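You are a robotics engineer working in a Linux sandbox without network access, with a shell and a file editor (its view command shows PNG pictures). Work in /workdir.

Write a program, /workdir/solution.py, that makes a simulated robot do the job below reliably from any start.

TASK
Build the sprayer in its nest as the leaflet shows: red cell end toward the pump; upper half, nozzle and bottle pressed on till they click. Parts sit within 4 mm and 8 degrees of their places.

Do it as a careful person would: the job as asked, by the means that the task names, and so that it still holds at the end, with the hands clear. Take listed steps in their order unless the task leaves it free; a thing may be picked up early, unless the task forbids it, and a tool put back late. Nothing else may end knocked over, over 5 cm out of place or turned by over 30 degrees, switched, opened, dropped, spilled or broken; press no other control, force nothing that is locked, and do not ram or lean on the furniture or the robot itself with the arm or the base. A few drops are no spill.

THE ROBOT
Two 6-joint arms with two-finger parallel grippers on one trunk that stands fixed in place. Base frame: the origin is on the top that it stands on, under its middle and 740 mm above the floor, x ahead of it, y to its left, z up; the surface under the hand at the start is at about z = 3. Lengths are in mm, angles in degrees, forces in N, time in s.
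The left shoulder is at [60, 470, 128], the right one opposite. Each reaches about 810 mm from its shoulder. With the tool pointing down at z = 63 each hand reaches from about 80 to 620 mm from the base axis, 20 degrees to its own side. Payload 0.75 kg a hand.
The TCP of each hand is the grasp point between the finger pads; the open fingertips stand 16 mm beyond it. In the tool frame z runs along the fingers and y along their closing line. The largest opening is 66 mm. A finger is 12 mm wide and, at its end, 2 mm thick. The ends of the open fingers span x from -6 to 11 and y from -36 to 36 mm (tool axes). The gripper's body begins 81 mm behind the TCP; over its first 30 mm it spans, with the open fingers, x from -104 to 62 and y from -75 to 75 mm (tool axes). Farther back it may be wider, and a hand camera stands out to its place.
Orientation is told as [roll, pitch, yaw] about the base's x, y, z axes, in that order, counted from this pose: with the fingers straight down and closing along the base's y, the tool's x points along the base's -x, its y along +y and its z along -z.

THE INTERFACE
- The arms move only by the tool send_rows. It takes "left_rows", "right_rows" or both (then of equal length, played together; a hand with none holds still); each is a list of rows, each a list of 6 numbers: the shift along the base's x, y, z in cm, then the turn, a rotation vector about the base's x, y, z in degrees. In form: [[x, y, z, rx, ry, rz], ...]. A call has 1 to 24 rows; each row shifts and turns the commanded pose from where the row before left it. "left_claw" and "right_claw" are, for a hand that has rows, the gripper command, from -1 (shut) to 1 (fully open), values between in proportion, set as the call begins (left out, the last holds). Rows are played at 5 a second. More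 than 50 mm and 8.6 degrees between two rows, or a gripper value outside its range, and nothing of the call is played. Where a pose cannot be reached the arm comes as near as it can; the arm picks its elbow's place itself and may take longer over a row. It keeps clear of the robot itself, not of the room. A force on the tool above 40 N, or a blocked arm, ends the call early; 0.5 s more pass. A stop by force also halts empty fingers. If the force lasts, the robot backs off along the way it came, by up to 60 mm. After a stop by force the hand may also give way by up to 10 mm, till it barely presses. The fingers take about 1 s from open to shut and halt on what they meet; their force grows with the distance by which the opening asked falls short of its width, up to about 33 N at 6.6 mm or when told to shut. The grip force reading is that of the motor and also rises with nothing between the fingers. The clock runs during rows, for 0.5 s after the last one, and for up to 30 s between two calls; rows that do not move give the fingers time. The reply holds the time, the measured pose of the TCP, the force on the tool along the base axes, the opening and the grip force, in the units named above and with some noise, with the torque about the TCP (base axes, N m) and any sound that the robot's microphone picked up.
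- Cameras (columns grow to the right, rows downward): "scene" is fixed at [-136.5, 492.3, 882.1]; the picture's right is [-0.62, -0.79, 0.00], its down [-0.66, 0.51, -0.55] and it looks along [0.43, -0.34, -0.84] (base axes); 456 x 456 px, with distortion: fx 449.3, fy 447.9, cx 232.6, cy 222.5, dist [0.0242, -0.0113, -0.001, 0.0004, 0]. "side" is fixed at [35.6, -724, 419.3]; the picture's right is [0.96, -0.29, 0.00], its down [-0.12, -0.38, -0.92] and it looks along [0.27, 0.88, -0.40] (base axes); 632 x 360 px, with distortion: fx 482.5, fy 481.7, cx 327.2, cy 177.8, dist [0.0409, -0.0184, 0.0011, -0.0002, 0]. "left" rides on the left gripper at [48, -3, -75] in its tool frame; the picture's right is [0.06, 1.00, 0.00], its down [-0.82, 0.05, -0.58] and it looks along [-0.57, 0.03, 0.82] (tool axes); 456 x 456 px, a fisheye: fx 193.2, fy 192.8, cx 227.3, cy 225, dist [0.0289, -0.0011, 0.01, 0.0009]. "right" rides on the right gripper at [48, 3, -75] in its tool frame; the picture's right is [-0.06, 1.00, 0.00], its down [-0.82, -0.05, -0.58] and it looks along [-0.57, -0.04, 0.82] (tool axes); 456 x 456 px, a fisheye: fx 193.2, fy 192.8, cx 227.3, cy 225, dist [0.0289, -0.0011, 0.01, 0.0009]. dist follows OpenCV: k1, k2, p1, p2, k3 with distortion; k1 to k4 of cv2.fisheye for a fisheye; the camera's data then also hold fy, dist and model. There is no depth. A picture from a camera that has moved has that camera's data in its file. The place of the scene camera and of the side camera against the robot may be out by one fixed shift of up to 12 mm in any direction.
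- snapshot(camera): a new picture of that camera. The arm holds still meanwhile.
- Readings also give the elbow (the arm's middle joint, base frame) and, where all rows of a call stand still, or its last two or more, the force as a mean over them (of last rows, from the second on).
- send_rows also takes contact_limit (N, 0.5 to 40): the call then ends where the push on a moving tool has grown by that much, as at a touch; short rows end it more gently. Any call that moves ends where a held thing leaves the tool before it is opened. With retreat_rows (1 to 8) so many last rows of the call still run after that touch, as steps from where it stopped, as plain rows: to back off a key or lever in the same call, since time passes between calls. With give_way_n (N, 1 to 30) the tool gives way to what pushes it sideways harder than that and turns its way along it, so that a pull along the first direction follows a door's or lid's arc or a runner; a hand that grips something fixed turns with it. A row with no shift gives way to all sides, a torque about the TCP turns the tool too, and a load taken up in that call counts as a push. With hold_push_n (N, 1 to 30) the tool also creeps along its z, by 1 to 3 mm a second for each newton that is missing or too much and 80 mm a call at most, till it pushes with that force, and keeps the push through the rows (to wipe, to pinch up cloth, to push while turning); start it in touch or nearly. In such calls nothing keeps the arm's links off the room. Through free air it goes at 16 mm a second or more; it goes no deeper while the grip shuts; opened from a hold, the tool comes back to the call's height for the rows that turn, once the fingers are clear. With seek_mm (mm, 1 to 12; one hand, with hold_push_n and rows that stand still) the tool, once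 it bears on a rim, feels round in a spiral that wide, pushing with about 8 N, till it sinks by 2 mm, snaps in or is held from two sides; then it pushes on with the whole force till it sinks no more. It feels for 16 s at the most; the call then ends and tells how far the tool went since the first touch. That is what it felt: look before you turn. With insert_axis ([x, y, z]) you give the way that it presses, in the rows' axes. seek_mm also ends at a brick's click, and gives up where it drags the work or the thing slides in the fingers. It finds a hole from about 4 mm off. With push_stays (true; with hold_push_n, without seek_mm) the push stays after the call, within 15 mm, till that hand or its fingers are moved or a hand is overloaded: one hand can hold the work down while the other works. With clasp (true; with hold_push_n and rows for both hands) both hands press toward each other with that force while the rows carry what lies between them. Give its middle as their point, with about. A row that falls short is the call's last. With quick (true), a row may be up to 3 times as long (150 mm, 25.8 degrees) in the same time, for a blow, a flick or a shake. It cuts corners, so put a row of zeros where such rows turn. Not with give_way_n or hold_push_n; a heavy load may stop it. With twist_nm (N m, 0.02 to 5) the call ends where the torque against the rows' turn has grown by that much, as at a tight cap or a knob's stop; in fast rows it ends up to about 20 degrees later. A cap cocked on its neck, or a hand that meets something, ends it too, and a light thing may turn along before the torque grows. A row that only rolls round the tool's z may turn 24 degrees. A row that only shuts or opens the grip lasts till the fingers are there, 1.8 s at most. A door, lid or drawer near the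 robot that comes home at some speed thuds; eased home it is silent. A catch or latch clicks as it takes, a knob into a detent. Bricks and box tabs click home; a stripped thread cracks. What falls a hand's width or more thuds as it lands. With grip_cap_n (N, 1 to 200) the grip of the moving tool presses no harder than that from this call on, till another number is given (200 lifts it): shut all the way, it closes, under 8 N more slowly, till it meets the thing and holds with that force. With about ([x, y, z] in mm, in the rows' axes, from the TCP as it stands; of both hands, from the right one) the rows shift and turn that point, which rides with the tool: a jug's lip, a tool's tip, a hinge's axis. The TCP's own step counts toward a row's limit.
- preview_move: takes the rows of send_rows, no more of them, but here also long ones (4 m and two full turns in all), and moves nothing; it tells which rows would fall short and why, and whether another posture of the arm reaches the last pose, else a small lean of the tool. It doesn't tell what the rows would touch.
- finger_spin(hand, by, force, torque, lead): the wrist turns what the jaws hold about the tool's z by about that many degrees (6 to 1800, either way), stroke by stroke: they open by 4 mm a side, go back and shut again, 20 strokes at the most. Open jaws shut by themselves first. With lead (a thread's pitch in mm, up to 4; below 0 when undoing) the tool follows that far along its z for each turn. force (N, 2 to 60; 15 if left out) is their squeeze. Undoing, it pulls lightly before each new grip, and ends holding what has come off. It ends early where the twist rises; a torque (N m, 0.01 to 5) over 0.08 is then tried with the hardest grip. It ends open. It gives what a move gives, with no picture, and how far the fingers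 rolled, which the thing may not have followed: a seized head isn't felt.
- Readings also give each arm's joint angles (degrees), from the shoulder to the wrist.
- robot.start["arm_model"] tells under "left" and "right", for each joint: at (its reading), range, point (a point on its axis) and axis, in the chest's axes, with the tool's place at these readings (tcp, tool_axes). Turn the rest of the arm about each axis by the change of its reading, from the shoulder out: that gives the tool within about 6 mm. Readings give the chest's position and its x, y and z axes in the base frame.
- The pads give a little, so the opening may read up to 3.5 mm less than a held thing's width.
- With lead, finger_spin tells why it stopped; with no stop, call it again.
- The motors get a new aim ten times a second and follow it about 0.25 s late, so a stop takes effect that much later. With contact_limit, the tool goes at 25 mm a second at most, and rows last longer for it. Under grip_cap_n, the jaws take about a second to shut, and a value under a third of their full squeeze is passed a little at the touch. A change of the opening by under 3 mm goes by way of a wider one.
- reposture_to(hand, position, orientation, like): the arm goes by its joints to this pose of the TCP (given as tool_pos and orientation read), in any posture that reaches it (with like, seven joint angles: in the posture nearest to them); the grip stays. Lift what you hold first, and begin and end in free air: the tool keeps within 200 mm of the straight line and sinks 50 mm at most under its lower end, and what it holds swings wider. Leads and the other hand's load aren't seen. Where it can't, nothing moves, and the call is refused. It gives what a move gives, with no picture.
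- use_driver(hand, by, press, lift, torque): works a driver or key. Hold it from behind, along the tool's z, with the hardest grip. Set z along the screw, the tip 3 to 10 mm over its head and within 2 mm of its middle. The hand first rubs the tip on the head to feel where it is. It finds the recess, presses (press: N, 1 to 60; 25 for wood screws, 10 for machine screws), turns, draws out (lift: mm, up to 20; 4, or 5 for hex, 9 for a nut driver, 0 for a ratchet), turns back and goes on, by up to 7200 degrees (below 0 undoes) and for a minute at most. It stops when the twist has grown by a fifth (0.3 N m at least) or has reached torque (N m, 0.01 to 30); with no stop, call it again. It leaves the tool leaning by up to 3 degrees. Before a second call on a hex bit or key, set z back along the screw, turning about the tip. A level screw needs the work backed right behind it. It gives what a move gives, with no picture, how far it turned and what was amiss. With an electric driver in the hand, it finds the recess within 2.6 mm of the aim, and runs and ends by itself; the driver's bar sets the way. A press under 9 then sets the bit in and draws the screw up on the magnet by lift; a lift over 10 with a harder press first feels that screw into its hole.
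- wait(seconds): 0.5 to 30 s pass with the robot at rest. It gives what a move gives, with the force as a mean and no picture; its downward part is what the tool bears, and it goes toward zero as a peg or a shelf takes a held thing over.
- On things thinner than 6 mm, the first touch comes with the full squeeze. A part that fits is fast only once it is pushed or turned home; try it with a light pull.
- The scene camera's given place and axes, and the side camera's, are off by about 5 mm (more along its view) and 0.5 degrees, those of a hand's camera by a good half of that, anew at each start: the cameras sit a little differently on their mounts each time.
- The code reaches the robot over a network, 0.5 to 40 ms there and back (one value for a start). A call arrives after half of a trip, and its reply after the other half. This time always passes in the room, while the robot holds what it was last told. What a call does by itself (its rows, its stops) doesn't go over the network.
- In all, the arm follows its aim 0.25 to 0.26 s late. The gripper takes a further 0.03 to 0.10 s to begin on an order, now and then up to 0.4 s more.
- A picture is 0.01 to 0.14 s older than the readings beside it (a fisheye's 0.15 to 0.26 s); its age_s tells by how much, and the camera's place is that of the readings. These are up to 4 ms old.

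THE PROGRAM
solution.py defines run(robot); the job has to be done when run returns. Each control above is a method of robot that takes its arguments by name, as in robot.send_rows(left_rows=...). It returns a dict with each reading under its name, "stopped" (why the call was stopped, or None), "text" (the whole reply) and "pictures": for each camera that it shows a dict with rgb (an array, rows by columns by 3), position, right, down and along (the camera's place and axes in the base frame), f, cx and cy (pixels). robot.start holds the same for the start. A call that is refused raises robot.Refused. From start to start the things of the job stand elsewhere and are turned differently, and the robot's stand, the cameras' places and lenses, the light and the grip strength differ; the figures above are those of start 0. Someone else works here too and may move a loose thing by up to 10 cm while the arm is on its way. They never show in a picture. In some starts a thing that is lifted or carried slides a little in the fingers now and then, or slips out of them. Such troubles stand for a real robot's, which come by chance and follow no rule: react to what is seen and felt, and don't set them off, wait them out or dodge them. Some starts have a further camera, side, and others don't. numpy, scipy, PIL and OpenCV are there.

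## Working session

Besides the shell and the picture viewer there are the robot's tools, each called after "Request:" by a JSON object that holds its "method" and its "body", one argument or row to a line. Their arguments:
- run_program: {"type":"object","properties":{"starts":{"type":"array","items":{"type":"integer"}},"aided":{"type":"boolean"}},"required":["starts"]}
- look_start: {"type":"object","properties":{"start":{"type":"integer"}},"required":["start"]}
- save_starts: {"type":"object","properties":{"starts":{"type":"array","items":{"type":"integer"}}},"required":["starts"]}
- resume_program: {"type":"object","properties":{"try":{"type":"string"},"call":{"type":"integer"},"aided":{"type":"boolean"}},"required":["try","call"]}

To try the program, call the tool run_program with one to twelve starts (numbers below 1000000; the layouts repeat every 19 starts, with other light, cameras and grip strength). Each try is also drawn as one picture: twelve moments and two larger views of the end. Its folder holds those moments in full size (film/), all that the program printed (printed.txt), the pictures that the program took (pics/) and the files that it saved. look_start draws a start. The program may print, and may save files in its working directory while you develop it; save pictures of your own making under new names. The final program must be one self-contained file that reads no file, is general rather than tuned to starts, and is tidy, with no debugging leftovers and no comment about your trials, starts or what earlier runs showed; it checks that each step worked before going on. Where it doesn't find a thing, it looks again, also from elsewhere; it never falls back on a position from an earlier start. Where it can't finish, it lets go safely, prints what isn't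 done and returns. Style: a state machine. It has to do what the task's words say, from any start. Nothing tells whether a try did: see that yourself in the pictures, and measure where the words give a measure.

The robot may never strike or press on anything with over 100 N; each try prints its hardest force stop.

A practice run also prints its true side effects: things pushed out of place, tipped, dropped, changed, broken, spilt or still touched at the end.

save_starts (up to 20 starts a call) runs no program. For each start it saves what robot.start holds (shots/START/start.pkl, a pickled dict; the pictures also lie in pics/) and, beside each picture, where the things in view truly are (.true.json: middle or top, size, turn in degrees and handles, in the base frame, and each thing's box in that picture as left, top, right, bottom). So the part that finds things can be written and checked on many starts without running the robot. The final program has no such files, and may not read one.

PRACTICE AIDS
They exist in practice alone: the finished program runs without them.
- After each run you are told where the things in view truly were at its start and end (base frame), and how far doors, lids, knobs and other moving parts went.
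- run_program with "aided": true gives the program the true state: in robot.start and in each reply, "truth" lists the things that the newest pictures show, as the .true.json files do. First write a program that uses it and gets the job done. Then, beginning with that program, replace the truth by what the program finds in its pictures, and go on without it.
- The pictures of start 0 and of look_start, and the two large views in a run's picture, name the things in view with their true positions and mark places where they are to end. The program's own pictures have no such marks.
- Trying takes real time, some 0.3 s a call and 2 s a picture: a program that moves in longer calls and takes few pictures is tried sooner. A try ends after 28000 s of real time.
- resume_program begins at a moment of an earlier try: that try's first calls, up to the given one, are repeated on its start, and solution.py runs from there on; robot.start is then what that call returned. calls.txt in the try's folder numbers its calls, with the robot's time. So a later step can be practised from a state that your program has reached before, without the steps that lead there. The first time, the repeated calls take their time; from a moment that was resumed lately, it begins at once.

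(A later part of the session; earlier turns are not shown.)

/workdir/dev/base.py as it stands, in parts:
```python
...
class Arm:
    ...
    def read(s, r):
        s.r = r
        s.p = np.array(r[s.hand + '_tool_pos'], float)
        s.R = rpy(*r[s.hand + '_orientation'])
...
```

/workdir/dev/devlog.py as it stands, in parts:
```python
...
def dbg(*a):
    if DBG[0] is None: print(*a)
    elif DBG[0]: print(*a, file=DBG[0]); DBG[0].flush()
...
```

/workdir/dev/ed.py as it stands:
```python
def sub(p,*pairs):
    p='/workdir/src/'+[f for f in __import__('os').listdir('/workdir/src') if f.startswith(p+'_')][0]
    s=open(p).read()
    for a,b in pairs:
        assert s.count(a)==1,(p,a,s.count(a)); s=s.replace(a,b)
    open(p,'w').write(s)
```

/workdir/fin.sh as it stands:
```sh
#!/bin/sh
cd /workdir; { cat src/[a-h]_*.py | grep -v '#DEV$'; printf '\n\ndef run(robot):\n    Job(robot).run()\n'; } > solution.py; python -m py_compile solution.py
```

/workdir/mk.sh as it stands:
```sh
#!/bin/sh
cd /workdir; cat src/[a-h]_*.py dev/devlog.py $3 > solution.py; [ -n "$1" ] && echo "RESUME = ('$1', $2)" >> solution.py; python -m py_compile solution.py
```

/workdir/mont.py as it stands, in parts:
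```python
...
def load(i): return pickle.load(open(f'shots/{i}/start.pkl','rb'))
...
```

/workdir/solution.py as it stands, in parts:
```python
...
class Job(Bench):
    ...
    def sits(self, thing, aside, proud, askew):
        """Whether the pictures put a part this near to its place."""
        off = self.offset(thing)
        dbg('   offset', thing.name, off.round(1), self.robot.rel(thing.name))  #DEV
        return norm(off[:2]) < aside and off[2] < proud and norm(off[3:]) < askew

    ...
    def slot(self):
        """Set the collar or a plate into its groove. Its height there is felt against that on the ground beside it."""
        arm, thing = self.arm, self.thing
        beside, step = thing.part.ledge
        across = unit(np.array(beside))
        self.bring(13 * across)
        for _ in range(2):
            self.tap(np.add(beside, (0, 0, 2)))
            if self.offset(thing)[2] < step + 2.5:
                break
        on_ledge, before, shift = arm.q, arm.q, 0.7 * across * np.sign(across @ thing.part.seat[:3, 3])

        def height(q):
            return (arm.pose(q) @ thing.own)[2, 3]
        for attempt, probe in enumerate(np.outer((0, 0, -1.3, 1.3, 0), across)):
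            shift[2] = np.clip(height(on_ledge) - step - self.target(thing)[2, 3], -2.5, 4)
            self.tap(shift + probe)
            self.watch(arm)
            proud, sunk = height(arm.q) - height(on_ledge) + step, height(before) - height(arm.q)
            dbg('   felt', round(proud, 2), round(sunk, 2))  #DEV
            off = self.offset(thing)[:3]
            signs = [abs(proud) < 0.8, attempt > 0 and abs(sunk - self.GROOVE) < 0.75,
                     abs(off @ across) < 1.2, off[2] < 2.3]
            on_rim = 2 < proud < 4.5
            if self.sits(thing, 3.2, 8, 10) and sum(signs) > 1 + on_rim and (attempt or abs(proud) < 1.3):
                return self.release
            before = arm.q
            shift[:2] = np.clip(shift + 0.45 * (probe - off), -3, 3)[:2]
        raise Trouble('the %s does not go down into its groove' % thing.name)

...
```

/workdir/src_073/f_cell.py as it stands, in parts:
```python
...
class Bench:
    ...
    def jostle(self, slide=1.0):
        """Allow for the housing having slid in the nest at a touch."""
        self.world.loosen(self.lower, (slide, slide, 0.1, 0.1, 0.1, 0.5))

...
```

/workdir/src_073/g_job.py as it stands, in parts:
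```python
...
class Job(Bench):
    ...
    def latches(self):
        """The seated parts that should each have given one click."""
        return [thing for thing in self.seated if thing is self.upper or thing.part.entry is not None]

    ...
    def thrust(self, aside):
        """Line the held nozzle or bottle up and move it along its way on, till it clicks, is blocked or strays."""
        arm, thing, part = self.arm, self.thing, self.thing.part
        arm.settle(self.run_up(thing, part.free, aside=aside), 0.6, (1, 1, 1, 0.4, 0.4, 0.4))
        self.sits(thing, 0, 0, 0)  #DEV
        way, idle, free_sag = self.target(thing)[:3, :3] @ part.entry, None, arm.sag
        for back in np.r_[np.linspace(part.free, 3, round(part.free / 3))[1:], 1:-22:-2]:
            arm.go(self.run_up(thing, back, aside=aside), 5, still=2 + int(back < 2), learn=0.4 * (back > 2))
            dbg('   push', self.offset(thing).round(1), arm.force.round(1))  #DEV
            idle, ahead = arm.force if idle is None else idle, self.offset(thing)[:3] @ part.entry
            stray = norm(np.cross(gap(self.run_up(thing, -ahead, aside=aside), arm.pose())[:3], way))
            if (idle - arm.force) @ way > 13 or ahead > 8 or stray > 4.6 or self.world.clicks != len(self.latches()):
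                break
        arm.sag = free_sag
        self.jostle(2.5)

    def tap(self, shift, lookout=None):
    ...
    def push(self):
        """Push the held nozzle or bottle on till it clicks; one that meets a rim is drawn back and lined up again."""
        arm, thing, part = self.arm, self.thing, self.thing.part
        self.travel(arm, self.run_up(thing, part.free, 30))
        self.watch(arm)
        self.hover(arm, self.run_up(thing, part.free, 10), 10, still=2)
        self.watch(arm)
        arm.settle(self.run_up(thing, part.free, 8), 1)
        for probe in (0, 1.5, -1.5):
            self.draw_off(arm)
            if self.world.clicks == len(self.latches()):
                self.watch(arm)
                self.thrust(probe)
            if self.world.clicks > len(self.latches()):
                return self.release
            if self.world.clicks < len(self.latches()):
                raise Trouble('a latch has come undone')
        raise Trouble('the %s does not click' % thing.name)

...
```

```bash
cd /workdir; n=$(grep -n "STATE slot muzzle" runs/073_start271/dbg.txt | head -1 | cut -d: -f1); sed -n "$n,+112p" runs/073_start271/dbg.txt | grep -v "plan\|settle\|guess\|STATE choose\|STATE release" | cut -c1-140
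```

```text
STATE slot muzzle plate call 254
   look 256 r nest 0.92/0.33 lower half 0.81/0.48 muzzle plate 0.72/0.61
   look 259 r nest 0.89/0.26 lower half 0.86/0.40 muzzle plate 0.94/0.59
   touch 5.8 F 2.3 8.3 lag 1.4
   look 268 r nest 0.89/0.25 lower half 0.86/0.37 muzzle plate 0.81/0.58
   touch 5.9 F -2.9 7.42 lag 1.5
   look 286 r nest 0.95/0.22 lower half 0.90/0.35 muzzle plate 1.00/0.42
   felt -0.17 2.02
   offset muzzle plate [ 0.3  0.2  1.3 -0.2  0.1 -0.5] T [395, -67, 28] 0 90 [11, 45]
STATE check muzzle plate call 290
   look 291 r nest 0.93/0.51 lower half 0.64/0.49 muzzle plate 0.79/0.67
   look 293 r nest 0.84/0.41 lower half 0.71/0.65 muzzle plate 0.90/0.75
   offset muzzle plate [-0.1  0.5  1.  -0.1  0.1 -0.5] T [395, -67, 28] 0 90 [11, 45]
STATE fetch switch panel call 293
STATE move_aside switch panel call 293
   look 295 r nest 0.89/0.29 lower half 0.68/0.36 switch panel 0.95/1.00
   look 297 r nest 0.96/0.25 lower half 0.71/0.29 switch panel 0.98/1.00
   gripped switch panel 4.9 [-0.8  0.   0.6  0.1  0.3  0.3]
   widened lower half 0 [0.24 0.3 ] [0.86 0.35]
   look 309 r nest 0.83/0.18 lower half 0.86/0.35 switch panel 0.93/0.55
STATE park switch panel call 309
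   widened lower half 0 [0.42 0.57] [0.63 0.6 ]
   look 311 r nest 0.91/0.22 lower half 0.63/0.60 switch panel 0.89/0.55
   touch 7.6 F 2.6 6.23 lag 1.1
STATE fetch switch panel call 320
   look 324 l nest 1.00/0.29 lower half 0.62/0.44 switch panel 1.00/1.00
   look 326 l nest 0.95/0.25 lower half 0.61/0.40 switch panel 1.00/1.00
   gripped switch panel 4.8 [ 0.7  0.3 -0.4 -0.2  0.2 -0.1]
   look 334 l nest 0.95/0.30 lower half 0.56/0.36 switch panel 0.98/0.59
STATE slot switch panel call 334
   look 336 l nest 0.95/0.15 lower half 0.85/0.53 switch panel 0.98/0.56
   look 339 l nest 1.00/0.09 lower half 0.82/0.35 switch panel 0.96/0.59
   touch 11.9 F 0.2 6.76 lag 1.3
   look 354 l nest 1.00/0.08 lower half 0.84/0.37 switch panel 1.00/0.56
   touch 6.6 F -0.4 6.99 lag 1.4
   look 365 l nest 1.00/0.09 lower half 0.82/0.32 switch panel 1.00/0.50
   felt 0.1 -2.6
   offset switch panel [-0.3  0.1  0.8  0.6 -0.1 -0.1] T [392, 127, 28] 0 90 [10, 45]
STATE check switch panel call 369
   look 370 l nest 0.99/0.22 lower half 0.84/0.57 switch panel 0.98/0.63
   offset switch panel [-0.1  0.1  0.6  0.3 -0.2  0.2] T [392, 127, 28] 0 90 [10, 45]
STATE inspect upper half call 370
   look 372 l nest 0.87/0.51 lower half 0.89/0.77 cell 1.00/0.79 pump 0.89/1.00 collar 0.74/0.94 muzzle plate 0.80/0.51
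   offset cell [-0.9  0.1  0.2 -0.  -0.1  0.3] T [293, 111, 23] -89 0 [16, 30]
   offset pump [-0.6  0.4 -0.3 -0.  -0.4  0.2] T [393, 31, 28] -89 0 [16, 40]
   offset collar [-0.  -0.3  0.3  0.   0.5  0.3] T [367, -26, 28] -89 90 [14, 42]
   offset muzzle plate [ 0.9  0.1  0.4  0.1 -0.2 -0.3] T [395, -67, 28] 0 90 [11, 45]
STATE fetch upper half call 372
   look 375 l upper half 0.94/0.65
   look 377 l upper half 0.93/0.67
   gripped upper half 34.6 [-0.6  0.2 -0.7  0.  -0.  -0.2]
   look 384 l upper half 0.90/0.48
STATE close upper half call 384
   look 388 r nest 0.96/0.21 upper half 0.91/0.85
   look 391 r nest 0.92/0.19 upper half 0.92/0.82
   look 393 r nest 0.96/0.20 upper half 0.91/0.81
   HEARD snap 1
   touch 6.3 F 2.1 7.35 lag 1.4
STATE check upper half call 402
STATE press upper half call 402
   look 406 l nest 0.99/0.18 lower half 0.57/0.57
   touch 7.1 F 2.3 19.17 lag 2.6
STATE fetch nozzle call 418
   look 421 r nest 1.00/0.24 nozzle 1.00/1.00
   look 423 r nest 1.00/0.12 nozzle 1.00/1.00
   gripped nozzle 16.5 [ 0.8 -0.3 -0.2 -0.4 -1.3 -0. ]
   look 430 r nest 0.92/0.23 nozzle 0.95/0.61
STATE push nozzle call 430
   look 432 r nest 1.00/0.30 lower half 0.62/0.43 nozzle 0.91/0.59
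   widened lower half 0 [0.44 0.34] [0.73 0.36]
   look 434 r nest 1.00/0.28 lower half 0.73/0.36 nozzle 1.00/0.59
   look 438 r nest 1.00/0.27 lower half 0.51/0.34 nozzle 1.00/0.59
   offset nozzle [ -0.2 -19.3  -0.2   0.4   0.    0.1] T [395, -91, 29] 1 89 [20, 39]
   push [ -0.1 -16.5  -0.5  -0.2   0.   -0.1] [-4.6 -5.3  0.1]
   push [ -0.7 -13.3  -0.4   0.    0.   -0.3] [-4.5 -4.7  0.7]
   push [  0.  -10.2  -1.2  -0.4  -0.    0.3] [-6.1 -6.6  0.2]
   push [ 0.2 -8.4 -1.4 -0.3  0.   0.1] [-8.1 -9.4  1. ]
   push [ 0.4 -7.  -1.5 -0.3  0.  -0.3] [ -8.1 -10.3   2.1]
   push [ 0.5 -5.9 -1.7 -0.7  0.  -0.1] [ -7.  -10.    2.7]
   HEARD snap, pop 1
   push [ 0.7 -1.6 -1.  -0.5  0.  -0.2] [ -6.6 -10.1   3.4]
   push [ 0.9 -1.5 -0.9 -0.4  0.  -0.2] [ -8.1 -11.6   4. ]
```

```bash
cd /workdir; n=$(grep -n "HEARD snap, pop" runs/073_start271/dbg.txt | head -1 | cut -d: -f1); sed -n "$n,+42p" runs/073_start271/dbg.txt | grep -v "plan\|settle\|guess\|STATE choose\|STATE release" | cut -c1-120; python - <<'E'
import pickle
L=pickle.load(open('/workdir/runs/073_start271/log.pkl','rb'))
last=None
for i in range(436,480):
    n,kw,r=L[i]
    T={t['name']:t for t in r.get('truth',[])}
    o=[(k.split()[-2][:3]+k.split()[-1][:3],T[k]['centre'],T[k]['yaw'],T[k]['tilt']) for k in ('spray nozzle','muzzle plate','upper housing half') if k in T]
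    snd=[l for l in r.get('text','').split('\n') if 'sound' in l or 'hear' in l]
    if o!=last and o or snd: print(i,n[:4],*o,*snd)
    last=o
E
grep -n -A12 "def listen" src/c_vision.py
```

```text
   HEARD snap, pop 1
   push [ 0.7 -1.6 -1.  -0.5  0.  -0.2] [ -6.6 -10.1   3.4]
   push [ 0.9 -1.5 -0.9 -0.4  0.  -0.2] [ -8.1 -11.6   4. ]
   push [ 1.1 -1.2 -0.9 -0.7  0.  -0.1] [-10.7 -15.8   5.4]
   push [ 1.2 -0.9 -1.  -0.9  0.  -0.3] [-10.6 -15.6   6.3]
   push [ 1.3 -0.7 -0.9 -1.1  0.  -0.4] [-12.1 -17.8   6.9]
   push [ 1.5 -0.1 -1.  -1.2  0.  -0.4] [-17.4 -24.    9. ]
   look 456 r nest 0.95/0.26 lower half 0.10/0.41 nozzle 0.64/0.51
   offset nozzle [ -2.2 -19.    0.    0.6   0.    0.3] T [393, -91, 30] 2 90 [20, 39]
   push [  0.9 -18.8  -0.4  -0.1   0.   -0.3] [-5.  -5.   0.7]
   push [  2.  -15.4  -0.3  -0.3  -0.   -0.6] [-1.2 -2.2  1.3]
   push [  0.5 -12.5  -0.5  -0.2   0.   -0.3] [-5.3 -6.8  1.6]
   push [-0.  -9.5  0.  -0.2  0.  -0.5] [-5.9 -8.4  2. ]
   push [ 1.7 -7.4  1.2 -0.3  0.  -0.2] [ -8.3 -12.1   5.2]
   push [ 2.1 -6.3  2.  -0.2 -0.  -0.2] [ -9.4 -14.7   7. ]
   push [ 0.1 -0.3  1.  -0.1 -0.  -0.3] [-4.9 -9.6  3.7]
   push [ 0.9  0.3  1.1 -0.  -0.  -0.4] [ -5.1 -10.3   5.4]
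   push [ 1.1  0.7  1.4 -0.1  0.  -0.6] [ -7.3 -12.4   4.8]
   push [ 0.8  2.4  0.8 -0.3 -0.  -0.4] [ -5.8 -10.5   4.7]
   push [ 1.1  2.8  0.8 -0.4  0.  -0.5] [ -7.6 -13.6   6.5]
   push [ 1.2  2.9  0.6 -0.8  0.  -0.4] [-10.9 -17.8   8.4]
   push [ 1.2  3.   0.7 -1.   0.  -0.4] [-13.2 -20.6   8.6]
   orient right 0.97 0.26 [337.91  31.78]
   look 477 r nest 0.96/0.26 lower half 0.68/0.40 nozzle 1.00/0.56
   offset nozzle [  2.2 -19.5   0.4  -0.   -0.   -0.2] T [402, -103, 31] 0 91 [21, 41]
   push [  2.4 -18.   -1.3  -0.1  -0.   -0.2] [-5.3 -5.  -0.6]
   push [  2.6 -13.7  -1.1   0.1   0.   -0.3] [-5.6 -5.6 -0.2]
   push [ 1.3 -9.4 -0.2  0.1  0.  -0.2] [-5.5 -4.9 -0.1]
   push [ 1.5 -6.9 -0.8  0.1  0.  -0.2] [-5.6 -5.6 -0.2]
   push [ 2.5 -4.4  0.2 -0.3 -0.   0. ] [-5.6 -5.5 -0.4]
   push [ 2.8 -2.   0.2 -0.2 -0.  -0.2] [-4.7 -5.   0.1]
   push [ 2.2 -0.4  0.1 -0.2  0.  -0.2] [-5.2 -6.1 -0.3]
   push [ 2.5  0.8 -0.2 -0.2  0.  -0.3] [-5.8 -6.8  0.3]
   push [ 3.   1.6 -0.3 -0.3  0.  -0.4] [-6.8 -9.2  1.3]
   push [ 4.   1.9 -0.2 -0.4  0.  -0.7] [-6.6 -9.7  2.2]
   push [ 5.5  2.3 -0.3 -0.5  0.  -0.6] [-6.1 -9.9  2.3]
   push [ 7.   2.6 -0.6 -0.6  0.  -0.9] [ -8.3 -13.7   2.5]
SETBACK the nozzle does not click
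STATE recover nozzle call 496
STATE push nozzle call 502
   orient right 0.8 0.32 [337.91  31.78]
436 send ('sprnoz', [394.0, -91.0, 37.0], 1.0, 91) ('muzpla', [394.0, -67.0, 28.0], 0.0, 90) ('houhal', [334.0, 32.0, 38.0], -90.0, 0)
437 send ('sprnoz', [395.0, -92.0, 29.0], 1.0, 90) ('muzpla', [394.0, -67.0, 28.0], 0.0, 90) ('houhal', [334.0, 32.0, 38.0], -90.0, 0)
439 send ('sprnoz', [394.0, -90.0, 28.0], 1.0, 90) ('muzpla', [394.0, -67.0, 28.0], 0.0, 90) ('houhal', [334.0, 32.0, 38.0], -90.0, 0)
440 send ('sprnoz', [394.0, -92.0, 27.0], 2.0, 89) ('muzpla', [394.0, -67.0, 28.0], 0.0, 90) ('houhal', [334.0, 32.0, 38.0], -90.0, 0)
441 send ('sprnoz', [395.0, -91.0, 29.0], 1.0, 89) ('muzpla', [394.0, -67.0, 28.0], 0.0, 90) ('houhal', [334.0, 32.0, 38.0], -90.0, 0)
442 send ('sprnoz', [395.0, -88.0, 29.0], 1.0, 89) ('muzpla', [394.0, -67.0, 28.0], 0.0, 90) ('houhal', [334.0, 32.0, 38.0], -90.0, 0)
443 send ('sprnoz', [394.0, -85.0, 29.0], 1.0, 89) ('muzpla', [394.0, -67.0, 28.0], 0.0, 90) ('houhal', [334.0, 32.0, 38.0], -90.0, 0)
444 send ('sprnoz', [395.0, -82.0, 28.0], 2.0, 89) ('muzpla', [395.0, -66.0, 28.0], 1.0, 90) ('houhal', [333.0, 32.0, 38.0], -89.0, 0)
445 send ('sprnoz', [395.0, -80.0, 28.0], 2.0, 89) ('muzpla', [395.0, -65.0, 28.0], 1.0, 90) ('houhal', [333.0, 32.0, 38.0], -89.0, 0)
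446 send ('sprnoz', [395.0, -79.0, 28.0], 1.0, 89) ('muzpla', [395.0, -65.0, 28.0], 1.0, 90) ('houhal', [333.0, 33.0, 38.0], -89.0, 0)
447 send ('sprnoz', [395.0, -78.0, 28.0], 1.0, 88) ('muzpla', [395.0, -65.0, 28.0], 1.0, 90) ('houhal', [334.0, 33.0, 38.0], -89.0, 0)
448 send ('sprnoz', [396.0, -73.0, 28.0], 1.0, 89) ('muzpla', [395.0, -64.0, 28.0], 1.0, 88) ('houhal', [334.0, 34.0, 38.0], -89.0, 0) heard: snap, pop
449 send ('sprnoz', [396.0, -73.0, 28.0], 1.0, 89) ('muzpla', [396.0, -64.0, 28.0], 1.0, 88) ('houhal', [334.0, 34.0, 38.0], -89.0, 0)
450 send ('sprnoz', [396.0, -73.0, 29.0], 2.0, 88) ('muzpla', [396.0, -64.0, 28.0], 1.0, 87) ('houhal', [334.0, 34.0, 38.0], -89.0, 0)
451 send ('sprnoz', [396.0, -73.0, 29.0], 2.0, 88) ('muzpla', [396.0, -64.0, 28.0], 1.0, 87) ('houhal', [334.0, 34.0, 39.0], -89.0, 0)
452 send ('sprnoz', [396.0, -72.0, 29.0], 1.0, 88) ('muzpla', [396.0, -64.0, 28.0], 1.0, 87) ('houhal', [334.0, 34.0, 39.0], -89.0, 0)
454 send ('sprnoz', [394.0, -80.0, 31.0], 2.0, 90) ('muzpla', [393.0, -71.0, 31.0], 1.0, 89) ('houhal', [333.0, 28.0, 40.0], -89.0, 0)
455 send ('sprnoz', [391.0, -84.0, 33.0], 2.0, 90) ('muzpla', [391.0, -74.0, 32.0], -1.0, 86) ('houhal', [333.0, 28.0, 41.0], -91.0, 1)
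457 send ('sprnoz', [394.0, -95.0, 29.0], 2.0, 87) ('muzpla', [393.0, -84.0, 28.0], 20.0, 84) ('houhal', [333.0, 28.0, 40.0], -92.0, 1)
458 send ('sprnoz', [395.0, -93.0, 30.0], 2.0, 88) ('muzpla', [394.0, -83.0, 30.0], 20.0, 85) ('houhal', [333.0, 29.0, 41.0], -92.0, 1)
459 send ('sprnoz', [395.0, -92.0, 29.0], 1.0, 89) ('muzpla', [394.0, -81.0, 29.0], 19.0, 86) ('houhal', [334.0, 29.0, 40.0], -91.0, 1)
460 send ('sprnoz', [395.0, -91.0, 30.0], 1.0, 90) ('muzpla', [393.0, -81.0, 30.0], 18.0, 87) ('houhal', [334.0, 29.0, 40.0], -91.0, 1)
461 send ('sprnoz', [393.0, -91.0, 30.0], 2.0, 90) ('muzpla', [392.0, -80.0, 29.0], 19.0, 87) ('houhal', [333.0, 29.0, 40.0], -91.0, 1)
462 send ('sprnoz', [396.0, -91.0, 29.0], 1.0, 89) ('muzpla', [395.0, -80.0, 29.0], 18.0, 87) ('houhal', [335.0, 29.0, 40.0], -90.0, 1)
463 send ('sprnoz', [397.0, -87.0, 29.0], 1.0, 89) ('muzpla', [396.0, -76.0, 29.0], 17.0, 86) ('houhal', [335.0, 32.0, 40.0], -89.0, 1)
464 send ('sprnoz', [395.0, -84.0, 29.0], 1.0, 89) ('muzpla', [395.0, -74.0, 29.0], 10.0, 84) ('houhal', [334.0, 32.0, 40.0], -89.0, 1)
465 send ('sprnoz', [395.0, -81.0, 30.0], 1.0, 89) ('muzpla', [395.0, -71.0, 29.0], 5.0, 80) ('houhal', [334.0, 33.0, 40.0], -89.0, 1)
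466 send ('sprnoz', [396.0, -79.0, 31.0], 2.0, 89) ('muzpla', [396.0, -69.0, 30.0], 6.0, 77) ('houhal', [334.0, 32.0, 40.0], -89.0, 0)
467 send ('sprnoz', [397.0, -78.0, 32.0], 1.0, 89) ('muzpla', [396.0, -68.0, 31.0], 7.0, 76) ('houhal', [334.0, 33.0, 40.0], -88.0, 1)
468 send ('sprnoz', [395.0, -72.0, 31.0], 1.0, 89) ('muzpla', [395.0, -62.0, 30.0], 5.0, 81) ('houhal', [333.0, 33.0, 41.0], -89.0, 1)
469 send ('sprnoz', [396.0, -71.0, 31.0], 1.0, 89) ('muzpla', [395.0, -62.0, 30.0], 5.0, 81) ('houhal', [334.0, 33.0, 41.0], -88.0, 1)
470 send ('sprnoz', [396.0, -71.0, 31.0], 1.0, 89) ('muzpla', [396.0, -61.0, 31.0], 4.0, 81) ('houhal', [334.0, 33.0, 41.0], -88.0, 1)
471 send ('sprnoz', [396.0, -69.0, 30.0], 1.0, 89) ('muzpla', [395.0, -61.0, 30.0], 1.0, 88) ('houhal', [334.0, 33.0, 40.0], -88.0, 1)
472 send ('sprnoz', [396.0, -69.0, 30.0], 1.0, 89) ('muzpla', [396.0, -60.0, 30.0], 1.0, 88) ('houhal', [334.0, 33.0, 40.0], -88.0, 1)
473 send ('sprnoz', [396.0, -69.0, 30.0], 1.0, 88) ('muzpla', [396.0, -60.0, 30.0], 1.0, 88) ('houhal', [334.0, 33.0, 41.0], -88.0, 1)
475 send ('sprnoz', [394.0, -81.0, 31.0], 2.0, 89) ('muzpla', [393.0, -72.0, 31.0], 0.0, 89) ('houhal', [334.0, 28.0, 40.0], -90.0, 0)
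476 send ('sprnoz', [398.0, -91.0, 32.0], 1.0, 89) ('muzpla', [398.0, -82.0, 31.0], 4.0, 84) ('houhal', [335.0, 29.0, 39.0], -90.0, 0)
477 snap ('sprnoz', [398.0, -92.0, 32.0], 1.0, 89) ('muzpla', [398.0, -82.0, 31.0], 4.0, 84) ('houhal', [335.0, 29.0, 39.0], -90.0, 0)
478 send ('sprnoz', [401.0, -105.0, 30.0], 0.0, 88) ('muzpla', [401.0, -95.0, 29.0], 3.0, 83) ('houhal', [335.0, 29.0, 39.0], -90.0, 0)
479 send ('sprnoz', [401.0, -104.0, 30.0], 0.0, 89) ('muzpla', [401.0, -95.0, 30.0], 4.0, 83) ('houhal', [335.0, 29.0, 39.0], -90.0, 0)
259:    def listen(self, reply):
260-        """Keep count of the latches that are engaged."""
261-        heard = str(reply.get('heard'))
262-        self.clicks += heard.count('snap') - heard.count('pop')
263-        if reply.get('heard'): dbg('   HEARD', heard, self.clicks)  #DEV
264-
265-    def memo(self):
266-        return self.cov.copy(), [owner.state() for owner in self.things + self.arms]
267-
268-    def recall(self, memo):
269-        self.cov = memo[0].copy()
270-        for owner, state in zip(self.things + self.arms, memo[1]):
271-            owner.restore(state, np.zeros(len(owner.slot)))
```

```bash
cd /workdir; python - <<'E'
import glob,re
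for d in sorted(glob.glob('/workdir/runs/0[4-7]*')):
    try: txt=open(d+'/dbg.txt').read()
    except Exception: continue
    for blk in txt.split('STATE ')[1:]:
        if blk.startswith('push') and 'pop' in blk:
            L=blk.split('\n'); i=next(k for k,l in enumerate(L) if 'pop' in l)
            nxt=[l.strip()[:22] for l in L[i+1:] if 'push' in l][:1]
            print(d[14:],L[0],'|',L[i-1].strip()[:22],'|',[l.strip()[6:] for l in L if 'HEARD' in l],nxt)
E
```

```text
046_start43 push nozzle call 590 | push [ 2.9  4.6 -5.9 - | ['pop 0'] ['push [ 5.8  5.4 -7.8 -']
049_start66 push bottle call 692 | look 694 r nest 0.76/0 | ['pop 1'] ['push [-18.5  -1.2  -1.']
054_start90 push bottle call 510 | look 531 r nest 0.95/0 | ['snap 3', 'pop, pop 1'] ['push [-15.6  -1.6   0.']
055_start99 push nozzle call 396 | push [ -0.  -10.   -1. | ['pop 0'] ['push [-0.4 -7.3 -0.4 -']
057_start115 push nozzle call 394 | push [ -0.5 -10.4  -0. | ['pop 0'] ['push [ 0.5 -6.6 -0.2 -']
066_start219 push bottle call 505 | push [-14.2   0.3  -0. | ['pop 1'] ['push [-13.6   0.8  -0.']
073_start263 push nozzle call 452 | push [ 0.1 -9.6 -0.4 - | ['pop 0'] ['push [-1.  -6.8 -0.3 -']
073_start271 push nozzle call 430 | push [ 0.5 -5.9 -1.7 - | ['snap, pop 1'] ['push [ 0.7 -1.6 -1.  -']
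073_start271 push nozzle call 502 | push [ 5.2  7.4  1.5 - | ['pop 0'] ['push [ 7.2  8.7  2.5 -']
073_start271 push nozzle call 684 | push [ 2.6  2.8 -0.3 - | ['pop 0'] ['push [ 3.5  3.6 -0.6 -']
073_start271 push nozzle call 776 | push [ 3.5 -0.1 -0.6 - | ['pop 0'] ['push [ 5.1  1.1 -0.8 -']
073_start271 push nozzle call 1053 | push [ 3.7  1.6 -1.7 - | ['pop 0'] ['push [ 4.1  2.4 -1.4 -']
073_start271 push nozzle call 1123 | push [ 4.7  0.3 -2.1 - | ['pop 0'] ['push [ 5.1  1.  -2.2 -']
```

```bash
cd /workdir; grep -n "clicks" src/c_vision.py; cat > /tmp/e.py <<'E'
exec(open('dev/ed.py').read())
import re
s=open('src/c_vision.py').read(); print([l for l in s.split('\n') if 'clicks' in l and 'self.' in l])
sub('c',('''        """Keep count of the latches that are engaged."""
        heard = str(reply.get('heard'))
''','''        """Keep count of the snaps heard, and of the latches that are still engaged."""
        heard = str(reply.get('heard'))
        self.snaps += heard.count('snap')
'''))
sub('g',('''        """Line the held nozzle or bottle up and move it along its way on, till it clicks, is blocked or strays."""
        arm, thing, part = self.arm, self.thing, self.thing.part
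''','''        """Line the held nozzle or bottle up and move it along its way on, till it clicks, is blocked or strays.

        Gives whether it clicked near its place; another latch may have come undone at the same moment.
        """
        arm, thing, part, snaps = self.arm, self.thing, self.thing.part, self.world.snaps
'''),
('''            if (idle - arm.force) @ way > 13 or ahead > 8 or stray > 4.6 or self.world.clicks != len(self.latches()):
                break
        arm.sag = free_sag
        self.jostle(2.5)
''','''            heard = self.world.snaps > snaps or self.world.clicks != len(self.latches())
            if heard or (idle - arm.force) @ way > 13 or ahead > 8 or stray > 4.6:
                break
        arm.sag = free_sag
        self.jostle(2.5)
        return self.world.snaps > snaps and ahead > -6
'''),
('''                self.thrust(probe)
''','''                if self.thrust(probe):
                    return self.release
'''))
E
python /tmp/e.py; sed -n '/^class World/,+12p' src/c_vision.py
```

```text
140:        self.things, self.arms, self.clicks = [], [], 0
262:        self.clicks += heard.count('snap') - heard.count('pop')
263:        if reply.get('heard'): dbg('   HEARD', heard, self.clicks)  #DEV
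['        self.things, self.arms, self.clicks = [], [], 0', "        self.clicks += heard.count('snap') - heard.count('pop')", "        if reply.get('heard'): dbg('   HEARD', heard, self.clicks)  #DEV"]
class World:
    """One Kalman filter over the poses of all things and the errors of both arms' readings."""

    def __init__(self):
        self.cov = np.zeros((0, 0))
        self.things, self.arms, self.clicks = [], [], 0

    def enlist(self, doubt):
        start = len(self.cov)
        self.cov = np.pad(self.cov, (0, len(doubt)))
        slot = np.arange(start, len(self.cov))
        self.cov[slot, slot] = np.square(doubt)
        return slot
```

```bash
cd /workdir; cat > /tmp/e.py <<'E'
exec(open('dev/ed.py').read())
sub('c',("self.things, self.arms, self.clicks = [], [], 0","self.things, self.arms, self.snaps, self.clicks = [], [], 0, 0"))
E
python /tmp/e.py; ./mk.sh 073_start271 430
```

```text
(no output)
```

Request:
{"method": "resume_program", "body": {
  "try": "073_start271",
  "call": 430,
  "aided": true
}}

```text
start 271: the program ran to its end; ended at 728 s after 82 calls; force stops 0; side effects: none; picture: runs/074_start271/film.png
truly, at the start (base frame, mm): lower housing half middle [367.0, 294.0, 8.0], turned -101.0 degrees; sprayer pump middle [370.0, -22.0, 20.0], turned 140.0 degrees; purple battery cell middle [227.0, -378.0, 7.0], turned 74.0 degrees; flanged bottle collar middle [280.0, -211.0, 20.0], turned -90.0 degrees; black-keyed switch panel middle [445.0, -175.0, 23.0], turned 0.0 degrees; muzzle plate middle [445.0, -251.0, 23.0], turned 0.0 degrees; upper housing half middle [644.0, 303.0, 10.0], turned 29.0 degrees; spray nozzle middle [384.0, -277.0, 15.0], turned 0.0 degrees; sprayer bottle middle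 [289.0, -272.0, 24.0], turned -90.0 degrees; sprayer leaflet middle [634.0, -70.0, 133.0], turned -90.0 degrees
truly, at the end (base frame, mm): lower housing half middle [334.0, 30.0, 18.0], turned -89.0 degrees; sprayer pump middle [393.0, 27.0, 28.0], turned -89.0 degrees; purple battery cell middle [293.0, 109.0, 23.0], turned -89.0 degrees; flanged bottle collar middle [367.0, -27.0, 28.0], turned -90.0 degrees; black-keyed switch panel middle [392.0, 125.0, 28.0], turned 1.0 degrees; muzzle plate middle [394.0, -68.0, 28.0], turned 1.0 degrees; upper housing half middle [333.0, 31.0, 38.0], turned -89.0 degrees; spray nozzle middle [394.0, -78.0, 28.0], turned 2.0 degrees; sprayer bottle middle [321.0, -27.0, 27.0], turned -90.0 degrees
The sprayer is built.
```

```bash
cd /workdir; grep "STATE\|HEARD\|SETBACK\|offset" runs/074_start271/dbg.txt | grep -v choose | cut -c1-130; echo; grep -A14 "STATE slot collar" runs/073_start280/dbg.txt | grep "felt\|offset\|STATE" | head -3; awk '/STATE slot (collar|muzzle)/{p=1} /STATE (release|recover)/{p=0} p' runs/073_start280/dbg.txt | grep "felt\|offset\|STATE\|SETB" | cut -c1-130
```

```text
STATE push nozzle call 430
   offset nozzle [ -0.5 -18.6  -0.1   0.7   0.    0. ] T [394, -90, 29] 1 90 [20, 39]
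   HEARD snap 2
STATE release nozzle call 448
STATE check nozzle call 452
STATE fetch bottle call 452
STATE push bottle call 465
   offset bottle [-23.6  -0.4   0.1  -0.   -0.8   0.5] T [298, -28, 27] -88 91 [8, 47]
   HEARD snap 3
STATE release bottle call 490
STATE check bottle call 494
STATE review bottle call 494
   offset nozzle [ 0.2 -1.   0.  -0.  -0.   1.1] T [395, -76, 28] 1 91 [18, 37]
   offset bottle [ 1.3 -1.2 -0.3  0.  -0.6  1.2] T [321, -26, 27] -89 91 [8, 46]
   offset lower half [ 0.2  2.8 -0.  -0.  -0.   0.4] T [334, 32, 18] -89 0 [8, 28]
   offset lower half [ 0.2  2.8 -0.  -0.  -0.   0.4] T [334, 32, 18] -89 0 [8, 28]
STATE centre bottle call 497
STATE review lower half call 508
   offset nozzle [ 0.1 -0.7  0.3 -0.   0.  -0.1] T [394, -78, 28] 2 91 [18, 37]
   offset bottle [ 1.4 -0.4 -0.2 -0.  -0.4  0.3] T [321, -27, 27] -90 91 [8, 46]
   offset lower half [ 0.1  0.6  0.   0.  -0.   0.2] T [334, 30, 18] -89 0 [8, 28]
   offset lower half [ 0.1  0.6  0.   0.  -0.   0.2] T [334, 30, 18] -89 0 [8, 28]
STATE withdraw lower half call 510

STATE slot collar call 254
   felt 3.37 -0.77
   offset collar [-1.1  0.2  3.7 -0.  -0.   0.2] T [265, -28, 31] -89 89 [16, 46]
STATE slot collar call 254
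   felt 3.37 -0.77
   offset collar [-1.1  0.2  3.7 -0.  -0.   0.2] T [265, -28, 31] -89 89 [16, 46]
   felt 3.29 0.07
   offset collar [-0.6  0.2  3.7 -0.  -0.2 -0.2] T [266, -27, 31] -90 89 [16, 46]
   felt 3.22 0.07
   offset collar [-1.6  0.1  3.8 -0.  -0.1 -0. ] T [265, -27, 31] -89 89 [16, 46]
   felt 2.42 0.8
   offset collar [ 2.   0.5  3.1 -0.  -0.4  0.1] T [268, -27, 31] -89 89 [16, 45]
   felt 3.47 -1.05
   offset collar [-1.8 -0.   4.  -0.   0.4  0.4] T [264, -28, 31] -89 88 [16, 46]
SETBACK the collar does not go down into its groove
STATE slot collar call 339
   felt -0.32 2.92
   offset collar [ 0.3 -0.1  0.4 -0.  -0.1  0.1] T [266, -28, 28] -89 88 [13, 43]
STATE slot muzzle plate call 392
   felt 1.73 0.12
   offset muzzle plate [-0.6 -0.6  2.7  0.1  0.4 -0.3] T [291, -70, 28] 0 90 [10, 46]
   felt 2.02 -0.29
   offset muzzle plate [-0.4 -0.3  3.4  0.2  0.3  0. ] T [291, -71, 28] 0 90 [10, 46]
   felt 4.32 -2.3
   offset muzzle plate [-0.1 -2.5  6.1 -0.1  0.1 -0. ] T [291, -74, 30] 0 89 [12, 49]
   felt 2.25 2.07
   offset muzzle plate [-0.3  0.9  3.9 -0.8  0.4  0. ] T [291, -71, 28] 0 88 [9, 47]
   felt 2.27 -0.02
   offset muzzle plate [-0.2  0.1  3.9 -0.3 -0.   0. ] T [291, -71, 28] 0 89 [9, 48]
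SETBACK the muzzle plate does not go down into its groove
STATE slot muzzle plate call 479
   felt -0.11 1.96
   offset muzzle plate [-0.2  0.3  6.   0.1  0.5 -0.4] T [289, -71, 30] -1 89 [6, 54]
```

```bash
cd /workdir; cat > /tmp/e.py <<'E'
exec(open('dev/ed.py').read())
sub('g',("""                     abs(off @ across) < 1.2, off[2] < 2.3]
            on_rim = 2 < proud < 4.5
            if self.sits(thing, 3.2, 8, 10) and sum(signs) > 1 + on_rim and (attempt or abs(proud) < 1.3):
""","""                     abs(off @ across) < 1.2, off[2] < 2.3 and not 2 < proud < 4.5]
            if self.sits(thing, 3.2, 8, 10) and sum(signs) > 1 and (attempt or abs(proud) < 1.3):
"""))
E
python /tmp/e.py; ./fin.sh; awk 'length>120{print FILENAME": "FNR": "length}' solution.py; python dev/lint.py | head -3 | cut -c1-100; grep -n "dbg\|DEV\|checkpoint\|open(\|truth\|pickle" solution.py; grep -n "#" solution.py | grep -v "# ----" | head; rm -rf src_075; cp -r src src_075; cp solution.py solution_075.py; wc -l solution.py; md5sum solution.py
```

```text
undefined set()
nodoc ['spin', 'inv', 'carry', 'raised', 'norm', 'unit', 'heading', 'box', 'end_plate', 'handle_grip
2009 solution.py
9cdb49064dcc6edf920c0e560150d55b  solution.py
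```

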